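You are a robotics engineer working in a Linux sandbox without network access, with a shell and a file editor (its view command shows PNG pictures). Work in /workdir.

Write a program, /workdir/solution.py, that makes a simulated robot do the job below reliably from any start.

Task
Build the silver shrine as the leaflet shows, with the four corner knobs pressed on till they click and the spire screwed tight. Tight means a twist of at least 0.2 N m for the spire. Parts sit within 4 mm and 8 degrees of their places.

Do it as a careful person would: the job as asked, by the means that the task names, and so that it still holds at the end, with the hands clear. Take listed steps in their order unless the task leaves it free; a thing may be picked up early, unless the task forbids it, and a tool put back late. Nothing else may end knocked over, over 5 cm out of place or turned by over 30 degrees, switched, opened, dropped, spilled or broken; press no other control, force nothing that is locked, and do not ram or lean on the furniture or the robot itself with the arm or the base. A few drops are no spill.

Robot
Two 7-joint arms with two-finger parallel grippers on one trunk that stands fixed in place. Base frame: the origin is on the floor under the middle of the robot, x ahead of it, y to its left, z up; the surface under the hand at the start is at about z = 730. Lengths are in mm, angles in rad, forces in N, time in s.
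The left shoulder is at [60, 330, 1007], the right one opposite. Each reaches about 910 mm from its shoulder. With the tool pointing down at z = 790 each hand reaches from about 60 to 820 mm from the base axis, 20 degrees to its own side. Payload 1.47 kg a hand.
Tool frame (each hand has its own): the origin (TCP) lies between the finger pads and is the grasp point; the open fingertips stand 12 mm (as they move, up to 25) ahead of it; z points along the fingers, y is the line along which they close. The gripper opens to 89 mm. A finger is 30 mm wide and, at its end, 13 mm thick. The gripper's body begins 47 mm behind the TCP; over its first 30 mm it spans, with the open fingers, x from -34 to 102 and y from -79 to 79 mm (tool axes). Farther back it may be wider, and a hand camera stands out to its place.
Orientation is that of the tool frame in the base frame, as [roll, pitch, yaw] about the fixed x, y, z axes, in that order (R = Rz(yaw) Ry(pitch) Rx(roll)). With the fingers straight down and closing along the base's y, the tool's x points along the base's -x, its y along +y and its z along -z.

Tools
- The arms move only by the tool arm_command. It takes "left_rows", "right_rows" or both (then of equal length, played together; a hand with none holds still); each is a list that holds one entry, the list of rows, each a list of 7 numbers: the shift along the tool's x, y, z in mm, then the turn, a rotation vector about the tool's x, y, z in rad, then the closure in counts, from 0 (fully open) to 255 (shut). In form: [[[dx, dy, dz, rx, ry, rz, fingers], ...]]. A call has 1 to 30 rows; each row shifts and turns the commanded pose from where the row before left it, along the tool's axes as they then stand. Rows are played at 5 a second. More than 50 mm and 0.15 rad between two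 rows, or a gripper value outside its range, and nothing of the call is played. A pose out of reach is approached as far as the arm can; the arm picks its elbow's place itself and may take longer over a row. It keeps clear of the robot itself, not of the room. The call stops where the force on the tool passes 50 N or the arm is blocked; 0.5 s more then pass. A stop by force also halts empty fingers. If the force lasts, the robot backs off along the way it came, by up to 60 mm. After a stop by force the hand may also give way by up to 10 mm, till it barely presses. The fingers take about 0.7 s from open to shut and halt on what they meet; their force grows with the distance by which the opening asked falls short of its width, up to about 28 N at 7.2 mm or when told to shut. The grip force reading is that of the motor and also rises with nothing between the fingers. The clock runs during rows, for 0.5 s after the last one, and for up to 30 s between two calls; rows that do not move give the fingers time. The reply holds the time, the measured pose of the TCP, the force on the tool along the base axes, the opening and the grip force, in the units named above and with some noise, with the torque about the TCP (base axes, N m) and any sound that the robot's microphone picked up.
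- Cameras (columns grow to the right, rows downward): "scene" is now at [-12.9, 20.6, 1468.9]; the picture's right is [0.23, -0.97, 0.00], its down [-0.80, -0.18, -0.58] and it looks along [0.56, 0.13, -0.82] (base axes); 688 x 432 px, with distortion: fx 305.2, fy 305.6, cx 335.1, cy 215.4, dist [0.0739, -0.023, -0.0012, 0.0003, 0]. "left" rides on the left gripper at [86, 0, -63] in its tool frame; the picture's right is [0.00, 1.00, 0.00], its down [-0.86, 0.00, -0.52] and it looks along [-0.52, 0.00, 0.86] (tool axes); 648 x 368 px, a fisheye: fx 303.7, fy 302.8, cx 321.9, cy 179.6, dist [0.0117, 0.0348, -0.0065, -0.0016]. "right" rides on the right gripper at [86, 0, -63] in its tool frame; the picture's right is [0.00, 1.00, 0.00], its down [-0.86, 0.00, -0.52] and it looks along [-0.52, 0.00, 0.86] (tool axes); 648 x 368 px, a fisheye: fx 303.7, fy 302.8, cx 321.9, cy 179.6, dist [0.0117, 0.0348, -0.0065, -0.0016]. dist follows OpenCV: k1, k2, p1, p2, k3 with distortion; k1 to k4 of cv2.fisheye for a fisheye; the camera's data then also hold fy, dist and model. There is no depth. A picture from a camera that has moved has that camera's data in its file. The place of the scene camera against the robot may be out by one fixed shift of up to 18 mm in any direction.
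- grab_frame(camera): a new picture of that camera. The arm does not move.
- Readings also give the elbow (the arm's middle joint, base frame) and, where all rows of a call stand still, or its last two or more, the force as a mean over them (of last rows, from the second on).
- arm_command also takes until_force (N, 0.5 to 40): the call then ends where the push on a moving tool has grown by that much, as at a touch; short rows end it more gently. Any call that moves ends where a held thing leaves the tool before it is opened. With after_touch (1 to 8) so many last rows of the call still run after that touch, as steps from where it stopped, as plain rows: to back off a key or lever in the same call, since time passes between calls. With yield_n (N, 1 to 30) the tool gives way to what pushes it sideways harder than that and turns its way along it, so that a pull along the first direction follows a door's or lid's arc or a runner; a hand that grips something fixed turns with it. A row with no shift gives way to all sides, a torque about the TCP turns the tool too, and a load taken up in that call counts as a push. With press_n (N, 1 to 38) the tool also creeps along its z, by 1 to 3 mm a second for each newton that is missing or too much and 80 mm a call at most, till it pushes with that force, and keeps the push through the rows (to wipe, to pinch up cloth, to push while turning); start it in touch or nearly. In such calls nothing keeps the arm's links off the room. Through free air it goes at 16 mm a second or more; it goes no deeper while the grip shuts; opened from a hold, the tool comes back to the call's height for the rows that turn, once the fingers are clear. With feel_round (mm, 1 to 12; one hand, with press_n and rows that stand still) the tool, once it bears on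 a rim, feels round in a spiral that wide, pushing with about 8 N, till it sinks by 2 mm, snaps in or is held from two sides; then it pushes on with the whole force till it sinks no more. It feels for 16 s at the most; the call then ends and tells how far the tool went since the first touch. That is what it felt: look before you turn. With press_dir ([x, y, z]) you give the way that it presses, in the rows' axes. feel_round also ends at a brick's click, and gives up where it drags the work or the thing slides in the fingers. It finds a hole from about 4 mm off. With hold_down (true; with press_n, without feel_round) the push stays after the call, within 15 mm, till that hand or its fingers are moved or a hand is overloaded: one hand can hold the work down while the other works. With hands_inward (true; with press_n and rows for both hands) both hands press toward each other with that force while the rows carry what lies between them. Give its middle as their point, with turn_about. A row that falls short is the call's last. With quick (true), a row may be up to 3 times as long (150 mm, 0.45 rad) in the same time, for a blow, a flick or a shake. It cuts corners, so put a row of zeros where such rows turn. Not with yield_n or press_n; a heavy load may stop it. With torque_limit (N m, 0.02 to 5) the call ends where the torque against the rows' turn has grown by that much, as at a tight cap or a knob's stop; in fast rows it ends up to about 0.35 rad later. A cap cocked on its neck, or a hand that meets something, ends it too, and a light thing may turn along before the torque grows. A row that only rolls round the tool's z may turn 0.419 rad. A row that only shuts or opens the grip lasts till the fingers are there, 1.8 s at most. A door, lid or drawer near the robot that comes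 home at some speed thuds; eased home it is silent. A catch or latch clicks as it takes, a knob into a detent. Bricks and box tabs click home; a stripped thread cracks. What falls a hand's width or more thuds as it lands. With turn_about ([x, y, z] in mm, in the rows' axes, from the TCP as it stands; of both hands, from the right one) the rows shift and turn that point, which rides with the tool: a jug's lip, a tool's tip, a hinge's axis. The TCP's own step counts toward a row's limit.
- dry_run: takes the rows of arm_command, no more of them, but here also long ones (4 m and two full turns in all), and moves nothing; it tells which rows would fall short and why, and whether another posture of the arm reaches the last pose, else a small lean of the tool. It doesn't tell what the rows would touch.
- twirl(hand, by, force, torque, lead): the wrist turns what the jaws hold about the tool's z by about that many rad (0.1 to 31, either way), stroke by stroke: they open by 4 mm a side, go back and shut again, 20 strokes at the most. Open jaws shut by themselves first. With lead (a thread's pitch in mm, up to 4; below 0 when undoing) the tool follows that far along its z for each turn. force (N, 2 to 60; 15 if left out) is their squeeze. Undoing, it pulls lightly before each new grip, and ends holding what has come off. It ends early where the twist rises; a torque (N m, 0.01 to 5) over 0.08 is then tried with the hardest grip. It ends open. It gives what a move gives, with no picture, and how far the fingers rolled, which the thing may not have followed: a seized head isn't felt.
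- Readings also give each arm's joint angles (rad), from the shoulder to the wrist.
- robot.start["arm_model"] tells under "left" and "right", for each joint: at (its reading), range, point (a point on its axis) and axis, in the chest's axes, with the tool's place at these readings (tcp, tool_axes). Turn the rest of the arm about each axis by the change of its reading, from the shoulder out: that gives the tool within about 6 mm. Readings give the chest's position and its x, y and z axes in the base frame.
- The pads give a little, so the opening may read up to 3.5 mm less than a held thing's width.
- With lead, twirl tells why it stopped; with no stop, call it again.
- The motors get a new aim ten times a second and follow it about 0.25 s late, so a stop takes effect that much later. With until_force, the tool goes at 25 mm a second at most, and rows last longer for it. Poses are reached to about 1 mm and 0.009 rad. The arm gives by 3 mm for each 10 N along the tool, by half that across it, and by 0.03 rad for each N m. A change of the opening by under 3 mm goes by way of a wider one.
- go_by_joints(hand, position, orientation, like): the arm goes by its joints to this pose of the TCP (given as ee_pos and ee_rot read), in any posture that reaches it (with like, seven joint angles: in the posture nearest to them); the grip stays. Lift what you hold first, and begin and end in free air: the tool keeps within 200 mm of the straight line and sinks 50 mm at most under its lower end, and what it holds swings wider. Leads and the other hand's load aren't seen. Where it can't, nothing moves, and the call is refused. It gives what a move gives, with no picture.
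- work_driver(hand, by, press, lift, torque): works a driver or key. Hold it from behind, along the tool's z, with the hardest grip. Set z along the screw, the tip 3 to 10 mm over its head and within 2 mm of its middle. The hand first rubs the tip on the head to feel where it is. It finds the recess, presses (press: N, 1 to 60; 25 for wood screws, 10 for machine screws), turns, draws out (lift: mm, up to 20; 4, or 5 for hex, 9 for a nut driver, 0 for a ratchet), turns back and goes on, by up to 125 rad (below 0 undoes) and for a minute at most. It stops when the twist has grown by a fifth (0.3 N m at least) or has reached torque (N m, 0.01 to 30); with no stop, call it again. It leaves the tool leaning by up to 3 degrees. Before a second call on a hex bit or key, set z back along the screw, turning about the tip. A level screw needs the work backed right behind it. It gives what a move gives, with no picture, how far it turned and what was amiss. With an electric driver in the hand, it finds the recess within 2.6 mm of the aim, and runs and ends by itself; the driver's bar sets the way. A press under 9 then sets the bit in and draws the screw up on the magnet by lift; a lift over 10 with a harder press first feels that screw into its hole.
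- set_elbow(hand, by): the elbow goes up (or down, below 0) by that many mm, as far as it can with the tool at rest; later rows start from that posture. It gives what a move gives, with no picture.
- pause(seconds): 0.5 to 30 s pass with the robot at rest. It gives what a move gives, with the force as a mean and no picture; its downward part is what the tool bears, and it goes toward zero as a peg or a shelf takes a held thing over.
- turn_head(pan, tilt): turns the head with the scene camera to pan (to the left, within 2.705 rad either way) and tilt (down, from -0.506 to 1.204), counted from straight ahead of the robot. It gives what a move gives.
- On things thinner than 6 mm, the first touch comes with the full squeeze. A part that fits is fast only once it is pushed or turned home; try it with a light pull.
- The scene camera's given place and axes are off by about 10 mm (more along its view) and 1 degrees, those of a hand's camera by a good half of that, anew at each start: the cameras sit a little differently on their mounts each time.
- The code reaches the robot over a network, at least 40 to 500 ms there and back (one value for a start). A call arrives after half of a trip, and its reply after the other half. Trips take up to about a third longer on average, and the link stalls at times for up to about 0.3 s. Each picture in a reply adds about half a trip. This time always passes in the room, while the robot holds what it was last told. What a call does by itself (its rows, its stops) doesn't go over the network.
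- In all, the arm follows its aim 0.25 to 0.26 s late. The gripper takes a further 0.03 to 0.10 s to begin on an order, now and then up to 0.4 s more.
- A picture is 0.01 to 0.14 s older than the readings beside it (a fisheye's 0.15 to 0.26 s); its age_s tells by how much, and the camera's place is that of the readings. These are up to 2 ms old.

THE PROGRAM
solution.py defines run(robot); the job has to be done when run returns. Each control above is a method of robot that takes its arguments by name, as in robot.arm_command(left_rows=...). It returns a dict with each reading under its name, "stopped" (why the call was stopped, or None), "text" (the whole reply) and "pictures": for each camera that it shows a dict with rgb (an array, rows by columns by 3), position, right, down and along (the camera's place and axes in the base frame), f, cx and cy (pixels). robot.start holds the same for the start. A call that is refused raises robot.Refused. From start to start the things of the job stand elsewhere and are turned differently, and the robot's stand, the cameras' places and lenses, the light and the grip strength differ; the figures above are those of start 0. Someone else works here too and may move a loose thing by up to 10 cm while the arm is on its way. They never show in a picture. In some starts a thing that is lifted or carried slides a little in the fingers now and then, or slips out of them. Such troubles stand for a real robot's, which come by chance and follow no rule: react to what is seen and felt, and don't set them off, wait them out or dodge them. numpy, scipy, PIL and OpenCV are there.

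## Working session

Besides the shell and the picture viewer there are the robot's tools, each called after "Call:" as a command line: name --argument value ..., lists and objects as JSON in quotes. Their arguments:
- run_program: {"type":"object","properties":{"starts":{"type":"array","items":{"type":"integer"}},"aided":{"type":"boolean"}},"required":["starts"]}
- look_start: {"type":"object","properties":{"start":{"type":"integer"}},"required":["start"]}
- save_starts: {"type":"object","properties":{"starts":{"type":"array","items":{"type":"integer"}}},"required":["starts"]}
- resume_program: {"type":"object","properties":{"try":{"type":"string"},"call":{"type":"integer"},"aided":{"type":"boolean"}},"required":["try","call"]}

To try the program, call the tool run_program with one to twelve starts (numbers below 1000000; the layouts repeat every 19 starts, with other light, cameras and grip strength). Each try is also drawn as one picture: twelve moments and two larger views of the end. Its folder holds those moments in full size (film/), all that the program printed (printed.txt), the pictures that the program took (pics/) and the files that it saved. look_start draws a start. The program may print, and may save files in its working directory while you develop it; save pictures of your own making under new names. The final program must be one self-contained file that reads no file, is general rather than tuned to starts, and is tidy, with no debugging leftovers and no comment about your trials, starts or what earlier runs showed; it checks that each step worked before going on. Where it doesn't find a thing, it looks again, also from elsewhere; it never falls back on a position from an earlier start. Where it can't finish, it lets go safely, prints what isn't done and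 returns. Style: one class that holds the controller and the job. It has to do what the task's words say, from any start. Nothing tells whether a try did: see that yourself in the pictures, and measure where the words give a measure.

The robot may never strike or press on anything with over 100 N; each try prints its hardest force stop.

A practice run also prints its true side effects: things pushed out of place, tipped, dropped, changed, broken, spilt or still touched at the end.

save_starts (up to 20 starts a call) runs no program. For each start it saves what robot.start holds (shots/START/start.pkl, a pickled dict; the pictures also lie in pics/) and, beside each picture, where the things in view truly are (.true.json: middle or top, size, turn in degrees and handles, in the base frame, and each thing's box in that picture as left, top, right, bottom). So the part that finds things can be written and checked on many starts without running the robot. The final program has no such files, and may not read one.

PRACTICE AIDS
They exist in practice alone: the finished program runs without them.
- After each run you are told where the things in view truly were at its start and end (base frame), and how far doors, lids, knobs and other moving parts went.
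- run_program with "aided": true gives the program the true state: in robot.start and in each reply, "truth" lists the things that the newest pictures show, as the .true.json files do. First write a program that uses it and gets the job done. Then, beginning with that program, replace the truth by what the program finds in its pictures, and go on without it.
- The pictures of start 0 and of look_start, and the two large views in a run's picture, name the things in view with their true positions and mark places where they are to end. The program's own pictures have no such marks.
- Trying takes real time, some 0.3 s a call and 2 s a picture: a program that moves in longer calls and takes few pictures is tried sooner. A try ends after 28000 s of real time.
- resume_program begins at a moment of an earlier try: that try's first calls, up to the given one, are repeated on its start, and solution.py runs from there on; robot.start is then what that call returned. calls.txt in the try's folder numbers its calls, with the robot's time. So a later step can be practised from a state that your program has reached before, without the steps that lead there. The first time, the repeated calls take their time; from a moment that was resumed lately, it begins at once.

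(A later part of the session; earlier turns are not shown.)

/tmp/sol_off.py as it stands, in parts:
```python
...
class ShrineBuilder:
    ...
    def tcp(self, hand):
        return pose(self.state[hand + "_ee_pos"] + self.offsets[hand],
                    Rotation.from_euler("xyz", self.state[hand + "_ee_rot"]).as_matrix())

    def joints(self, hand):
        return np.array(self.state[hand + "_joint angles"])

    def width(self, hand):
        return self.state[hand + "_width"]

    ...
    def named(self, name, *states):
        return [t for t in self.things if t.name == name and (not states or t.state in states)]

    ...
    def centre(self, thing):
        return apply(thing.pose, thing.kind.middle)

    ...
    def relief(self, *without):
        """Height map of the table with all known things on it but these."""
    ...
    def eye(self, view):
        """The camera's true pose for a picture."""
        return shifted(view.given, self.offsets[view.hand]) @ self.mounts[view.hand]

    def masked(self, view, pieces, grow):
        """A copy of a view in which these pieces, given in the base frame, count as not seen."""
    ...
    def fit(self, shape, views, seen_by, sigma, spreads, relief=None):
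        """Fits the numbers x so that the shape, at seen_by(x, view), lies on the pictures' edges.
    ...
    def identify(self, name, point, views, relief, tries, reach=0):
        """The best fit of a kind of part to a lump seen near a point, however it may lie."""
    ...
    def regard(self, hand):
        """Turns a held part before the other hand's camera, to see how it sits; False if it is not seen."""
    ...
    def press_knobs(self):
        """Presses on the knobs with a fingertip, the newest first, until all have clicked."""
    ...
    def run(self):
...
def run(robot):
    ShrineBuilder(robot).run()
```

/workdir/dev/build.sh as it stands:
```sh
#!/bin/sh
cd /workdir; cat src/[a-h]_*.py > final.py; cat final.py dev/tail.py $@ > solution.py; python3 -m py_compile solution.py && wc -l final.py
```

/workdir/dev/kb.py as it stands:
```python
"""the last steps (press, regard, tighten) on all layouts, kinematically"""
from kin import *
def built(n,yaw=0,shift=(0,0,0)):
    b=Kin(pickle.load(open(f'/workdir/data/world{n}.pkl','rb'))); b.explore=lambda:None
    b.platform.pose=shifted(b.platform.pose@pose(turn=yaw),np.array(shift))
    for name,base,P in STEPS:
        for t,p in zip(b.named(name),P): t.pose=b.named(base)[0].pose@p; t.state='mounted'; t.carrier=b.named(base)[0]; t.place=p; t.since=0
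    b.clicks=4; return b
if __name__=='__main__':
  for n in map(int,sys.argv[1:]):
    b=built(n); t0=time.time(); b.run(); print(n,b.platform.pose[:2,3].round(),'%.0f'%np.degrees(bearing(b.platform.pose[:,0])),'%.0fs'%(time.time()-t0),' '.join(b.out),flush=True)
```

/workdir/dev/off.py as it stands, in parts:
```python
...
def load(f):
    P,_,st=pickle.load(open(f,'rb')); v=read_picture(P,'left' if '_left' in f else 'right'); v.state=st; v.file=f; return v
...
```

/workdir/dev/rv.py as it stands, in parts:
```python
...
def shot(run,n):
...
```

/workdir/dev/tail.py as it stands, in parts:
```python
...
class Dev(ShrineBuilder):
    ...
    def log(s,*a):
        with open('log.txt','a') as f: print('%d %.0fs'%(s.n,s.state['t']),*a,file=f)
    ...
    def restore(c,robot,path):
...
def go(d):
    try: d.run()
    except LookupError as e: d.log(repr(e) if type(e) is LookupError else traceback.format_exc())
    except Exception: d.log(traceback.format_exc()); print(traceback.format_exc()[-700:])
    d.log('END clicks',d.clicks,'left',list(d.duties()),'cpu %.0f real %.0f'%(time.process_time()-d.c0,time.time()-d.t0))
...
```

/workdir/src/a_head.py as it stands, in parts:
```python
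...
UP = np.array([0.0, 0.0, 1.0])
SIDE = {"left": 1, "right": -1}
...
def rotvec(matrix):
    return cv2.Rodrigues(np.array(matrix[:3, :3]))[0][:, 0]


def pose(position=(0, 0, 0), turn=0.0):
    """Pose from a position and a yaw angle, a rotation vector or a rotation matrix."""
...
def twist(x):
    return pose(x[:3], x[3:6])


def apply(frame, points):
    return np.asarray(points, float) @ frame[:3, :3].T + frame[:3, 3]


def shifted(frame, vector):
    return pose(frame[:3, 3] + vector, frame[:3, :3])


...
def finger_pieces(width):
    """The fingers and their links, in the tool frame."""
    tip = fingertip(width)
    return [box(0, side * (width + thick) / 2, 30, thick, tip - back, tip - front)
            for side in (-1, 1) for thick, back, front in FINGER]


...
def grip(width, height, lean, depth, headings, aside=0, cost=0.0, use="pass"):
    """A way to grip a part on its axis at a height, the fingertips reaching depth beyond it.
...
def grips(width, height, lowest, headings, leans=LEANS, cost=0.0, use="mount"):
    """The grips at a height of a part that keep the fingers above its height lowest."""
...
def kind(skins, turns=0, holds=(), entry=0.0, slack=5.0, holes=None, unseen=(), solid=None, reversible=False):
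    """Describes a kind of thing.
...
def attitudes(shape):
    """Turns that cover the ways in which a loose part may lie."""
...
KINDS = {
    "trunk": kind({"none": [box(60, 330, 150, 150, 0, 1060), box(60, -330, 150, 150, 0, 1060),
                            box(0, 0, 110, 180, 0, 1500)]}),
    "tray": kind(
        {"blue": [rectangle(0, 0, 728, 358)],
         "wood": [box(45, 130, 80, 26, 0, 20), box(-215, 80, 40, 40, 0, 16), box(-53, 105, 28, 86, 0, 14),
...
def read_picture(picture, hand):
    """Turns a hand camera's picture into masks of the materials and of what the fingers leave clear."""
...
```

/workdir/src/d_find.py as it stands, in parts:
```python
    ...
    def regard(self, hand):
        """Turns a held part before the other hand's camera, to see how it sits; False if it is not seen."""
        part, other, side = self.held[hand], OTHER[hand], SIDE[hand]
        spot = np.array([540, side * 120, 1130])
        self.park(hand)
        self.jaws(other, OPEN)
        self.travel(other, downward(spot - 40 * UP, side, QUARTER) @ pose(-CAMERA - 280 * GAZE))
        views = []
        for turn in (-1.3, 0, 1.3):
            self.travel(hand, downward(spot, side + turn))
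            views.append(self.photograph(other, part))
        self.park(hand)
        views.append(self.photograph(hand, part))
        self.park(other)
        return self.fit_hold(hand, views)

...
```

```bash
cd /workdir; cat > dev/res.py <<'EOF'
"""res.py RUN:N[:statements] ... : build a solution that resumes from the snapshot that fits the clock"""
import sys,glob,os
os.chdir('/workdir'); T=[]
for a in sys.argv[1:]:
    run,n,*st=a.split(':',2); n=int(n); f=glob.glob(f'/workdir/runs/{run}/snap_{n}_*.pkl')[0]
    L=[l.split() for l in open(f'runs/{run}/log.txt')]; L=[l for l in L if len(l)>2 and l[0].isdigit()]
    t=[float(l[1][:-1]) for l in L if int(l[0])==n][0]
    C=[l.split() for l in open(f'runs/{run}/calls.txt')]; C=[(int(c[0]),float(c[1]),c[3]) for c in C if c and c[0].isdigit()]
    k=n-sum(l[2]=='REFUSED' and int(l[0])<=n for l in L)
    print(run,'call',k,'t',t,[c for c in C if abs(c[0]-k)<2]); T.append((t,f,st[0] if st else ''))
open('/tmp/res.py','w').write(f"def run(robot):\n    t,f,st=min({T!r},key=lambda x:abs(x[0]-robot.start['t']))\n    d=Dev.restore(robot,f); exec(st); go(d)\n")
os.system('sh dev/build.sh /tmp/res.py')
EOF
export OMP_NUM_THREADS=1 OPENBLAS_NUM_THREADS=1; cat > /tmp/t.py <<'EOF'
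import sys; sys.path.insert(0,'/workdir/dev')
from kb import *
for n in (0,7,13):
  for hand in SIDE:
    b=built(n); p=b.named('pillar')[0]; p.state='held'; p.slipped=False; p.grip=p.kind.grips[0]; p.hold=shifted(inv(p.grip.tools[0]),24*UP); b.held[hand]=p; b.w[hand]=6; b.state[hand+'_width']=6; b.opening[hand]=0
    f=b.follow
    def fo(h,g): r=f(h,g); b.out.append('%s%s%s'%(h[0],r,np.round(b.joints(h),1) if n==0 else '')); return r
    b.follow=fo; b.regard(hand); print(n,hand,*b.out)
  b=built(n); b.clicks=3
  try: b.press_knobs()
  except RuntimeError as e: print(e,b.out)
EOF
python3 /tmp/t.py; python3 dev/res.py "028_start119:560:d.UNTIL='canopy'" "028_start122:415:d.UNTIL='pillar'"
```

```text
0 left lTrue[-0.6 -0.5  0.   2.2 -0.   1.5 -2.1] rTrue[ 0.5 -0.5 -0.   2.6  2.3  0.6 -2.4] lTrue[ 0.4  0.2  0.   1.3 -0.   1.6  0.1] lTrue[ 0.4  0.2  0.   1.3 -0.   1.6  1.4] lTrue[ 0.4  0.2 -0.   1.3 -0.   1.6  2.7] lTrue[-0.6 -0.5  0.   2.2 -0.   1.5 -2.1] rTrue[-0.6 -0.5  0.   2.2 -0.   1.5 -2.1]
0 right rTrue[-0.6 -0.5  0.   2.2 -0.   1.5 -2.1] lTrue[ 0.5 -0.5 -0.   2.6  2.3  0.6 -2.4] rTrue[ 0.4  0.2 -0.   1.3  0.   1.6  2.7] rTrue[ 0.4  0.2  0.   1.3 -0.   1.6  1.4] rTrue[ 0.4  0.2  0.   1.3 -0.   1.6  0.1] rTrue[-0.6 -0.5  0.   2.2 -0.   1.5 -2.1] lTrue[-0.6 -0.5  0.   2.2 -0.   1.5 -2.1]
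a knob is not down on its pin []
7 left lTrue rTrue lTrue lTrue lTrue lTrue rTrue
7 right rTrue lTrue rTrue rTrue rTrue rTrue lTrue
a knob is not down on its pin []
13 left lTrue rTrue lTrue lTrue lTrue lTrue rTrue
13 right rTrue lTrue rTrue rTrue rTrue rTrue lTrue
a knob is not down on its pin []
1879 final.py
028_start119 call 560 t 842.0 [(559, 841.5, 'pause'), (560, 841.7, 'grab_frame'), (561, 846.4, 'arm_command')]
028_start122 call 415 t 666.0 [(414, 666.5, 'pause'), (415, 666.7, 'grab_frame'), (416, 670.7, 'arm_command')]
/tmp/sol_off.py:731: UserWarning: Gimbal lock detected. Setting third angle to zero since it is not possible to uniquely determine all angles.
  if self.follow(hand, goal):
/tmp/sol_off.py:745: UserWarning: Gimbal lock detected. Setting third angle to zero since it is not possible to uniquely determine all angles.
  stopped = self.command("go_by_joints", hand=hand, like=angles.tolist(),
```

```bash
cd /workdir; sed -i 's/downward(spot - 40 \* UP, side, QUARTER)/downward(spot - 40 * UP, side, 1.5)/' src/d_find.py; python3 dev/res.py "028_start119:560:d.UNTIL='canopy'" "028_start122:415:d.UNTIL='pillar'"
```

```text
1879 final.py
028_start119 call 560 t 842.0 [(559, 841.5, 'pause'), (560, 841.7, 'grab_frame'), (561, 846.4, 'arm_command')]
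028_start122 call 415 t 666.0 [(414, 666.5, 'pause'), (415, 666.7, 'grab_frame'), (416, 670.7, 'arm_command')]
```

Call:
resume_program --try "028_start119" --call 560 --aided true

```text
start 119: the program ran to its end; ended at 925 s after 53 calls; force stops 0; side effects: none; picture: runs/029_start119/film.png
truly, at the start (base frame, mm): shrine platform middle [452.0, -59.0, 763.0], turned -91.0 degrees; pillar middle [621.0, -215.0, 820.0], turned -91.0 degrees; pillar middle [621.0, -270.0, 820.0], turned -91.0 degrees; pillar middle [620.0, -325.0, 820.0], turned -91.0 degrees; pillar middle [620.0, -380.0, 820.0], turned -91.0 degrees; railing middle [441.0, -244.0, 772.0], turned -91.0 degrees; railing middle [440.0, -354.0, 772.0], turned -91.0 degrees; red arch middle [633.0, -105.0, 802.0], turned -91.0 degrees; lotus seat middle [585.0, 155.0, 768.0], turned -91.0 degrees; velvet cushion middle [589.0, 65.0, 754.0], turned -91.0 degrees; little vase middle [581.0, -7.0, 769.0], turned -91.0 degrees; little vase middle [635.0, -8.0, 769.0], turned -91.0 degrees; canopy middle [431.0, 218.0, 788.0], turned 45.0 degrees; shrine dome middle [640.0, 271.0, 766.0], turned 160.0 degrees; gable middle [521.0, -244.0, 778.0], turned -91.0 degrees; gable middle [520.0, -354.0, 778.0], turned -91.0 degrees
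truly, at the end (base frame, mm): shrine platform middle [452.0, -59.0, 763.0], turned -91.0 degrees; pillar middle [410.0, -134.0, 836.0], turned 179.0 degrees; pillar middle [515.0, 15.0, 836.0], turned 180.0 degrees; pillar middle [411.0, 16.0, 836.0], turned -90.0 degrees; pillar middle [514.0, -135.0, 836.0], turned -1.0 degrees; railing middle [462.0, -134.0, 788.0], turned 0.0 degrees; lotus seat middle [471.0, -59.0, 788.0], turned 105.0 degrees; little vase middle [421.0, -23.0, 791.0], turned -3.0 degrees; little vase middle [420.0, -94.0, 791.0], turned -61.0 degrees; canopy middle [464.0, -60.0, 929.0], turned -90.0 degrees; shrine dome middle [640.0, 270.0, 766.0], turned 160.0 degrees; gable middle [521.0, -244.0, 778.0], turned -91.0 degrees; gable middle [520.0, -354.0, 778.0], turned -91.0 degrees; corner knob middle [315.0, -462.0, 738.0], turned 172.0 degrees; corner knob middle [486.0, -353.0, 760.0], turned -175.0 degrees; corner knob middle [351.0, -262.0, 760.0], turned 102.0 degrees
```

Call:
resume_program --try "028_start122" --call 415 --aided true

```text
start 122: the program ran to its end; ended at 1484 s after 377 calls; force stops 0; side effects: none; picture: runs/030_start122/film.png
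truly, at the start (base frame, mm): shrine platform middle [501.0, 52.0, 763.0], turned -90.0 degrees; pillar middle [672.0, -103.0, 820.0], turned -90.0 degrees; pillar middle [672.0, -158.0, 820.0], turned -90.0 degrees; pillar middle [672.0, -213.0, 820.0], turned -90.0 degrees; pillar middle [672.0, -268.0, 820.0], turned -90.0 degrees; railing middle [492.0, -133.0, 772.0], turned -90.0 degrees; railing middle [492.0, -243.0, 772.0], turned -90.0 degrees; red arch middle [682.0, 7.0, 802.0], turned -90.0 degrees; lotus seat middle [632.0, 267.0, 768.0], turned -90.0 degrees; velvet cushion middle [711.0, 289.0, 754.0], turned 150.0 degrees; little vase middle [630.0, 105.0, 769.0], turned -90.0 degrees; little vase middle [684.0, 105.0, 769.0], turned -90.0 degrees; canopy middle [484.0, 278.0, 788.0], turned -176.0 degrees; shrine dome middle [579.0, 418.0, 766.0], turned 113.0 degrees; gable middle [572.0, -133.0, 778.0], turned -90.0 degrees; gable middle [572.0, -243.0, 778.0], turned -90.0 degrees
truly, at the end (base frame, mm): shrine platform middle [501.0, 52.0, 763.0], turned -90.0 degrees; pillar middle [564.0, -23.0, 836.0], turned -90.0 degrees; pillar middle [564.0, 128.0, 836.0], turned -90.0 degrees; pillar middle [460.0, 127.0, 836.0], turned -90.0 degrees; pillar middle [460.0, -23.0, 836.0], turned -90.0 degrees; railing middle [512.0, -23.0, 788.0], turned 0.0 degrees; railing middle [512.0, 127.0, 788.0], turned 0.0 degrees; red arch middle [564.0, 52.0, 818.0], turned -90.0 degrees; lotus seat middle [520.0, 52.0, 788.0], turned 90.0 degrees; velvet cushion middle [519.0, 53.0, 810.0], turned 134.0 degrees; little vase middle [470.0, 17.0, 791.0], turned 150.0 degrees; little vase middle [470.0, 89.0, 791.0], turned -135.0 degrees; canopy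 middle [484.0, 278.0, 788.0], turned -176.0 degrees; shrine dome middle [579.0, 418.0, 766.0], turned 113.0 degrees; gable middle [572.0, -133.0, 778.0], turned -90.0 degrees; gable middle [572.0, -243.0, 778.0], turned -88.0 degrees
Trouble: the right hand was stopped on its way: stopped (right hand): the held thing left the tool; the commanded pose is now the measured one
Trouble: the pillar could not be handed over
```

```bash
cd /workdir; for d in runs/029* runs/030*; do echo $d; cut -c1-170 $d/log.txt; done
```

```text
runs/029_start119
560 839s PLAN canopy left cost 0.4 lean 0.00 spare 18 [430 218 745] t0 -> [0. 0.]  cpu 2 real 548
571 859s   track p78 True 0.33 [0.34 0.33] [0.1 0.1] yaw -0.1 TRUE [-0.8 -0.7  0. ] t0
582 879s   inspect p81 True 0.33 [0.32 0.38 0.29] moved [ 0.5 -0.3 -0.2] t0 TRUE [-0.8 -0.2 -0. ] t0
597 901s   hold p82 True 1 0.27 [1.6 0.2 1.9] [-0.  -0.4 -2.2] TRUE [-1.1 -1.1  0.3] t0
604 911s   sink True [ 1.  -0.   0.1] calls 7 w 47.6 held TRUE [-1.1 -1.1  0.3] t0
613 925s   track p83 True 0.41 [0.41] [ 0.6 -0.3] yaw 0.0 TRUE [-1.3 -0.4  0. ] t0
613 925s LookupError('until')
613 925s END clicks 0 left ['knob', 'gable', 'dome', 'spire', 'spire tight'] cpu 7 real 614
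runs/030_start122
415 668s PLAN pillar right cost 0.4 lean 0.00 spare 18 [ 672 -157  765] t0 -> [75. 52.]  cpu 1 real 295
425 686s   inspect p68 True 0.27 [0.23 0.32] moved [ 0.2 -0.  -0. ] t0 TRUE [-0.2  0.8 -0. ] t0
456 738s HEARD thud clicks 0
456 738s STOP go_by_joints stopped (right hand): the held thing left the tool; the commanded pose is now the measured one
456 738s TROUBLE the right hand was stopped on its way: stopped (right hand): the held thing left the tool; the commanded pose is now the measured one
468 757s changed p72 1 [[601.0, -147.0, 808.0], [715.0, -162.0, 766.0], [370.0, -111.0, 752.0]]
478 771s examine p75 pillar lost 0.06 [ 672 -157  765] t0 moved [ 71.2 -10.   12. ] TRUE? []
490 821s examine p78 pillar lost 0.08 [ 672 -157  765] t0 moved [-42.8   5.   54. ] TRUE? []
500 869s examine p81 pillar lost 0.06 [ 672 -157  765] t0 moved [302.2 -46.   68. ] TRUE? []
510 916s examine p84 pillar lost 0.10 [ 672 -157  765] t0 moved [0. 0. 0.] TRUE? []
520 962s examine p87 pillar lost 0.10 [ 672 -157  765] t0 moved [214.4 238.6  80. ] TRUE? []
533 1011s found p91 pillar [ 557 -291  769] t106;
543 1059s examine p94 pillar loose 0.23 [ 557 -291  769] t106 moved [ 0.   0.2 -0.3] TRUE [-0.5  0.3  0.1] t106
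543 1059s PLAN pillar right cost 2.9 lean -2.05 spare 18 [ 557 -291  769] t106 -> [-75.  52.] HANDOVER cpu 446 real 923
553 1105s   inspect p97 True 0.24 [0.33 0.14 0.26] moved [ 0.1  0.4 -0.2] t106 TRUE [-0.3  0.5  0.2] t106
563 1116s   close True 18.7 of 20 TRUE [ 1.7  0.5 -1.8] t106
565 1119s   handover TRUE [ 1.2  0.  -1. ] t106
579 1144s   close False 22.9 of 19 TRUE? []
580 1146s TROUBLE the pillar could not be handed over
605 1188s examine p100 pillar loose 0.22 [ 557 -292  768] t106 moved [-0.4 -1.2 -0.9] TRUE [-0.1  0.4 -0.1] t106
605 1188s PLAN pillar right cost 2.8 lean -2.05 spare 8 [ 557 -292  768] t106 -> [-75.  52.] HANDOVER cpu 506 real 1052
616 1235s   inspect p103 True 0.22 [0.29 0.13 0.25] moved [0.3 0.4 0.6] t106 TRUE [0.2 0.7 0.6] t106
626 1247s   close True 18.7 of 20 TRUE [ 0.2 -0.3  0.6] t106
628 1250s   handover TRUE [0.3 1.1 0.9] t106
646 1286s   handed 18.7
651 1293s   glance p104 True 0.27 [ 0.2 -0.3 -0.1] yaw 0.1
657 1302s   sink True [0.5 0.2 0.4] calls 6 w 18.7 held TRUE [-0.1  0.1  0.7] t0
667 1315s   track p105 True 0.35 [0.35] [-0.2  0.3] yaw -0.0 TRUE [-0.2  0.8 -0.1] t0
667 1315s PLAN pillar right cost 0.2 lean 0.00 spare 18 [ 672 -102  765] t0 -> [75. 52.]  cpu 509 real 1125
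679 1338s   inspect p107 True 0.25 [0.32 0.19] moved [ 0.2  0.2 -0. ] t0 TRUE [-0.1  1.  -0. ] t0
695 1357s   glance p108 True 0.22 [ 0.1 -0.2 -0.1] yaw -0.1
701 1366s   sink True [ 0.3 -0.  -0.5] calls 6 w 19.0 held TRUE [-0.8 -0.1 -0.1] t0
711 1378s   track p109 True 0.29 [0.29] [-0.2 -0.4] yaw -0.1 TRUE [-0.3  0.3 -0.1] t0
711 1378s PLAN pillar right cost 0.4 lean 0.00 spare 18 [ 672 -212  765] t0 -> [-75. -52.]  cpu 512 real 1166
720 1390s   inspect p111 True 0.25 [0.20 0.29] moved [ 0.4 -0.1 -0. ] t0 TRUE [ 0.1  0.8 -0. ] t0
735 1410s   glance p112 True 0.17 [0.3 0.7 0.1] yaw 0.2
741 1419s   sink True [ 0.7 -0.  -1.1] calls 6 w 18.9 held TRUE [ 0.4  0.6 -1.1] t0
751 1432s   track p113 True 0.30 [0.30] [-0.2 -0.2] yaw -0.1 TRUE [-0.4  0.4 -0.1] t0
751 1432s PLAN pillar right cost 0.2 lean 0.00 spare 18 [ 672 -267  765] t0 -> [ 75. -52.]  cpu 515 real 1204
760 1443s   inspect p115 True 0.23 [0.31 0.16] moved [ 0.4  0.2 -0. ] t0 TRUE [ 0.1  1.  -0. ] t0
776 1462s   glance p116 True 0.24 [ 1.   0.3 -0. ] yaw -0.1
782 1472s   sink True [-0.1  1.2  0.4] calls 6 w 18.6 held TRUE [-0.3  0.2  0.4] t0
792 1484s   track p117 True 0.29 [0.29] [-0.4 -0.2] yaw -0.0 TRUE [-0.3  0.3 -0.1] t0
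792 1484s LookupError('until')
792 1484s END clicks 0 left ['canopy', 'knob', 'gable', 'dome', 'spire', 'spire tight'] cpu 517 real 1241
```

```bash
cd /workdir/dev; export OMP_NUM_THREADS=1 OPENBLAS_NUM_THREADS=1; cat > ho.py <<'EOF'
"""own-camera hold fit on the glance pictures of a run"""
from rv import *
import re
TN={'arch':'red arch','seat':'lotus seat','cushion':'velvet cushion','vase':'little vase','dome':'shrine dome'}
def cases(run):
    for d in sorted(glob.glob(f'/workdir/runs/{run}*')):
        for l in open(d+'/log.txt'):
            m=re.search(r'glance p(\d+)',l)
            if not m: continue
            b,v=shot(d.split('/')[-1],int(m.group(1))); part=b.held[v.hand]
            if part is None: continue
            P=pickle.load(open(v.file,'rb'))[0]; v=read_picture(P,v.hand); v.tools={h:b.tcp(h) for h in SIDE}
            v=b.masked(v,[apply(b.tcp(v.hand),p) for p in finger_pieces(b.width(v.hand))],4)
            L=[t for t in b.state.get('truth',[]) if t['name']==TN.get(part.name,part.name) or part.name in t['name']]
            c=apply(b.tcp(v.hand)@part.hold,part.kind.middle); t=min(L,key=lambda t:norm(c-t['centre']),default=None)
            if t is None or norm(c-t['centre'])>35: t=None
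            yield d.split('/')[-1],int(m.group(1)),b,v,part,t
if __name__=='__main__':
    R=[]
    for run,n,b,v,part,t in cases(sys.argv[1]):
        T=b.tcp(v.hand); before=inv(b.eye(v))@T; F=[]
        for z in (0,10,20):
            g=shifted(part.hold,(0,0,z)); f=b.fit(part.kind,[v],lambda x,view:before@twist(x)@g,(2,.2,4,.005,.06,.05),(9,6,4,2.5,1.5,1.2)); f.hold=twist(f.x)@g; F.append(f)
        f0=b.fit(part.kind,[v],lambda x,view:before@twist(x)@part.hold,(.5,.3,.5,.003,.005,.005),(2.5,1.5,1.2))
        f=max(F,key=lambda f:f.score); m=part.kind.middle
        e0=e1=np.full(3,np.nan)
        if t: e0=(t['centre']-apply(T@part.hold,m))@T[:3,:3]; e1=(t['centre']-apply(T@f.hold,m))@T[:3,:3]
        R.append((run,n,part.name,f0.score,f.score,e0,e1,(f.hold-part.hold)[:3,3],np.degrees(rotvec(f.hold@inv(part.hold))),t and t['tilt'],b.width(v.hand)))
    pickle.dump(R,open(f'/tmp/ho_{sys.argv[1]}.pkl','wb'))
EOF
(python3 ho.py 028_start1[01] & python3 ho.py 028_start12; wait); cat > /tmp/t.py <<'EOF'
import pickle,glob,numpy as np
np.set_printoptions(precision=1,suppress=True,linewidth=200)
R=sum((pickle.load(open(f,'rb')) for f in glob.glob('/tmp/ho_*.pkl')),[])
for k in sorted({r[2] for r in R}):
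    S=[r for r in R if r[2]==k]; N=[r for r in S if not np.linalg.norm(r[5])>2 and not (r[9] or 0)>1]
    print(k,len(S),'normal',len(N),'score0 min %.2f med %.2f'%(min(r[3] for r in N),np.median([r[3] for r in N])),'ratio max %.2f'%max(r[4]/r[3] for r in N),'shift rms',np.sqrt(np.mean([r[7]**2 for r in N],0)),'max',np.max([abs(r[7]) for r in N],0),'rot max',np.max([abs(r[8]) for r in N],0))
    for r in S:
        if not any(r is n for n in N): print('    ',r[0][-3:],r[1],'%.2f %.2f'%r[3:5],'true',r[5],'t',r[9],'left',r[6],'rot',r[8],'w',r[10])
EOF
python3 /tmp/t.py
```

```text
arch 11 normal 10 score0 min 0.03 med 0.04 ratio max 3.61 shift rms [2.6 0.2 3.8] max [5.2 0.5 9.9] rot max [0.1 4.1 8. ]
     117 31 0.03 0.03 true [-0.9  0.   4.8] t 0 left [-0.9  0.   5.4] rot [-0.  -0.1 -0.4] w 4.3
cushion 11 normal 9 score0 min 0.10 med 0.22 ratio max 1.12 shift rms [1.7 0.2 1.8] max [3.8 0.3 2.4] rot max [0.2 4.2 0.7]
     124 43 0.66 0.77 true [-0.3 -0.4 -0.2] t 3 left [ 0.6  0.3 -0.5] rot [ 0.2 -5.5  4.2] w 44.7
     105 60 0.58 0.65 true [-0.4  0.7  0.3] t 4 left [0.5 0.4 0.3] rot [-0.1 -5.2 -1.7] w 44.1
dome 9 normal 7 score0 min 0.13 med 0.15 ratio max 1.34 shift rms [2.6 0.2 2.5] max [5.9 0.3 5. ] rot max [0.1 4.8 1.6]
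     126 170 0.01 0.04 true [ 0.8 -0.2  4.2] t 3 left [ 1.6 -0.3  6.3] rot [ 0.  -0.9 -0.1] w 55.4
     127 140 0.07 0.08 true [0.6 0.3 1.8] t 3 left [ 1.3  0.2 -1. ] rot [-0.  -0.3  0.2] w 56.2
gable 18 normal 17 score0 min 0.05 med 0.49 ratio max 1.07 shift rms [3.4 0.2 6.2] max [ 8.4  0.4 15. ] rot max [0.3 5.9 1. ]
     114 134 0.07 0.04 true [-2.   0.6 -0.9] t 0 left [-0.2  0.7  2.9] rot [ 0.1 -0.8 -5.4] w 4.3
knob 67 normal 67 score0 min 0.01 med 0.13 ratio max 10.51 shift rms [1.1 0.2 4.1] max [ 3.4  1.1 17.7] rot max [0.1 3.1 5. ]
pillar 46 normal 40 score0 min 0.03 med 0.14 ratio max 1.78 shift rms [2.5 0.5 3. ] max [ 6.6  1.3 10. ] rot max [0.6 5.2 1.6]
     122 69 0.10 0.23 true [ 0.8  0.1 18.8] t 0 left [ 0.2  0.3 -1.3] rot [0.1 0.3 0.1] w 6.0
     124 85 0.16 0.15 true [ 4.5  0.2 -1.1] t 5 left [ 1.4 -0.  -0.9] rot [ 0.   2.3 -0. ] w 18.9
     124 95 0.32 0.36 true [-0.8 -0.2  3.1] t 0 left [-1.  -0.4 -0.3] rot [-0.   0.7 -0.3] w 18.9
     126 71 0.10 0.22 true [ 2.2  0.2 24.3] t 1 left [-4.   0.2 11.5] rot [ 0.   4.2 -0. ] w 5.8
     115 70 0.23 0.28 true [ 1.4 -1.  -0.2] t 2 left [-1.5 -0.4  0.4] rot [ 0.8  1.6 -1. ] w 18.7
     119 67 0.04 0.06 true [-0.4 -0.6  2.3] t 0 left [ 2.3 -0.7 -7. ] rot [-0.  -2.  -0.2] w 18.6
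railing 22 normal 19 score0 min 0.01 med 0.03 ratio max 3.13 shift rms [0.7 0.  4.5] max [ 2.5  0.1 10. ] rot max [0.  1.7 9.5]
     126 55 0.02 0.04 true [-0.   0.4  3.5] t 0 left [-0.5  0.4  2.1] rot [-0.   0.1 -0.6] w 4.0
     127 71 0.03 0.05 true [0.  0.4 5.9] t 0 left [ 1.   0.4 -2.8] rot [-0.  -0.6 -0.4] w 4.1
     119 55 0.05 0.05 true [-0.7 -0.2  4.1] t 0 left [-0.6 -0.1 -5.5] rot [ 0.   0.  -0.5] w 3.8
seat 11 normal 9 score0 min 0.15 med 0.24 ratio max 2.08 shift rms [2.8 0.5 1.3] max [4.6 0.7 1.9] rot max [0.2 4.2 4.7]
     128 34 0.02 0.26 true [2.8 0.4 2.4] t 0 left [-2.4  0.1  1.6] rot [-0.1  3.9  0.8] w 55.1
     105 52 0.29 0.31 true [-0.2 -0.1  1.1] t 2 left [-2.1  0.   2.1] rot [-0.  -1.1  0.5] w 55.6
spire 19 normal 19 score0 min 0.03 med 0.26 ratio max 2.78 shift rms [2.2 0.2 6.1] max [ 5.3  0.5 26. ] rot max [0.2 4.2 1. ]
vase 22 normal 20 score0 min 0.02 med 0.12 ratio max 5.47 shift rms [1.7 0.1 2.6] max [4.5 0.1 6.9] rot max [0.  4.5 0.4]
     119 47 0.21 0.23 true [ 0.9  0.8 -0.6] t 3 left [0.7 0.9 0.5] rot [ 0.   0.2 -0.1] w 21.5
     119 51 0.08 0.10 true [ 0.2  0.5 -0.2] t 3 left [ 2.5  0.4 -0.3] rot [-0.  -3.  -0.4] w 21.3
```

```bash
cd /workdir/dev; export OMP_NUM_THREADS=1 OPENBLAS_NUM_THREADS=1; cat > ex.py <<'EOF'
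"""replay the examine calls of runs"""
from rv import *
import re
def cases(*runs):
    for run in runs:
      for d in sorted(glob.glob(f'/workdir/runs/{run}*')):
        for l in open(d+'/log.txt'):
            m=re.search(r'examine p(\d+) (\w+) (\w+) ([\d.]+) \[(.*?)\] t(\d+) moved \[(.*?)\]',l)
            if m and int(l.split()[0])>0: yield d.split('/')[-1],int(m.group(1)),m.group(2),m.group(3),float(m.group(4)),np.array(m.group(5).split(),float),int(m.group(6)),np.array(m.group(7).split(),float)
def replay(run,n,name,state,score,pos,t,moved):
    V=[]
    for k in (n-2,n-1,n):
        b,v=shot(run,k); V.append(v)
    parts=[p for p in b.named(name,'lost','seen') if p.pose is not None] ; part=parts[0]
    return b,V,part
if __name__=='__main__':
    print({k:(len(v.points),len(attitudes(v))) for k,v in KINDS.items() if v.grips})
    import cProfile,pstats
    b,V,part=replay('030_start122',94,'pillar',*[0]*5)
    cProfile.run("f=b.identify('pillar',b.centre(part)+(10,10,0),V,b.relief(part),6,35)",'/tmp/prof'); print(f.score,f.pose[:3,3])
    pstats.Stats('/tmp/prof').sort_stats('tottime').print_stats(7)
EOF
python3 ex.py | cut -c1-150 | grep -v "^$"; cat pf.py | head -30
```

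```text
{'arch': (670, 3066), 'seat': (120, 110), 'cushion': (60, 88), 'vase': (140, 80), 'railing': (120, 2263), 'pillar': (190, 600), 'canopy': (578, 576), 
0.2279258333910786 [ 557.28 -290.76  768.83]
Mon Dec 21 22:37:11 2026    /tmp/prof
         465985 function calls in 46.723 seconds
   Ordered by: internal time
   List reduced from 188 to 7 due to restriction <7>
   ncalls  tottime  percall  cumtime  percall filename:lineno(function)
     5943   10.760    0.002   10.760    0.002 /tmp/sol_off.py:383(project)
        1    7.747    7.747   45.690   45.690 /tmp/sol_off.py:940(recognise)
      600    5.210    0.009   16.488    0.027 /tmp/sol_off.py:533(resting)
    10942    5.139    0.000    5.152    0.000 /tmp/sol_off.py:67(apply)
      784    4.769    0.006    8.277    0.011 /tmp/sol_off.py:523(cell_of)
      784    2.623    0.003   10.900    0.014 /tmp/sol_off.py:528(heights)
from rv import *
import cProfile,pstats
def T(tag,f):
    t=time.time(); r=f(); print(tag,'%.2f'%(time.time()-t)); return r
S=[shot('026_start125',n) for n in range(1,28)]; V=[v for _,v in S]; b=shot('026_start125',29)[0]
for t in b.things:
    if t.state=='seen' or t.name=='canopy': t.state='lost'
pr=cProfile.Profile(); pr.enable()
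T('tray',lambda:[b.fit_with_mounts(KINDS["tray"], g, V[:6], (16, 10, 6, 4, 2.5, 1.5)) for g in b.scan("tray", V[:6], MAT_Z)[:2]])
T('leaflet',lambda:b.locate_leaflet(V[:6]))
T('cal',lambda:b.fit_with_mounts(KINDS["platform"], b.platform.pose, V[6:], (14, 9, 6, 4, 2.5, 1.5, 1.2, 1.2), 1))
T('find',lambda:b.find_lost(V))
print([(t.name,np.round(b.centre(t)),int(np.degrees(tilt(t.pose)))) for t in b.things if t.state in('seen','loose')])
b,v=shot('026_start125',31); T('track',lambda:b.track_shrine([v]))
b,v=shot('026_start125',99); VV=[shot('026_start125',n)[1] for n in (98,99,100)]; p=b.named('knob')[1]
f=T('ident',lambda:b.identify('knob',np.array([563,-230,760.]),VV,b.relief(*b.named('knob')),6)); print(f.score,f.pose[:3,3],tilt(f.pose))
T('read',lambda:shot('026_start125',99))
pr.disable(); pstats.Stats(pr).sort_stats('tottime').print_stats(14)
```

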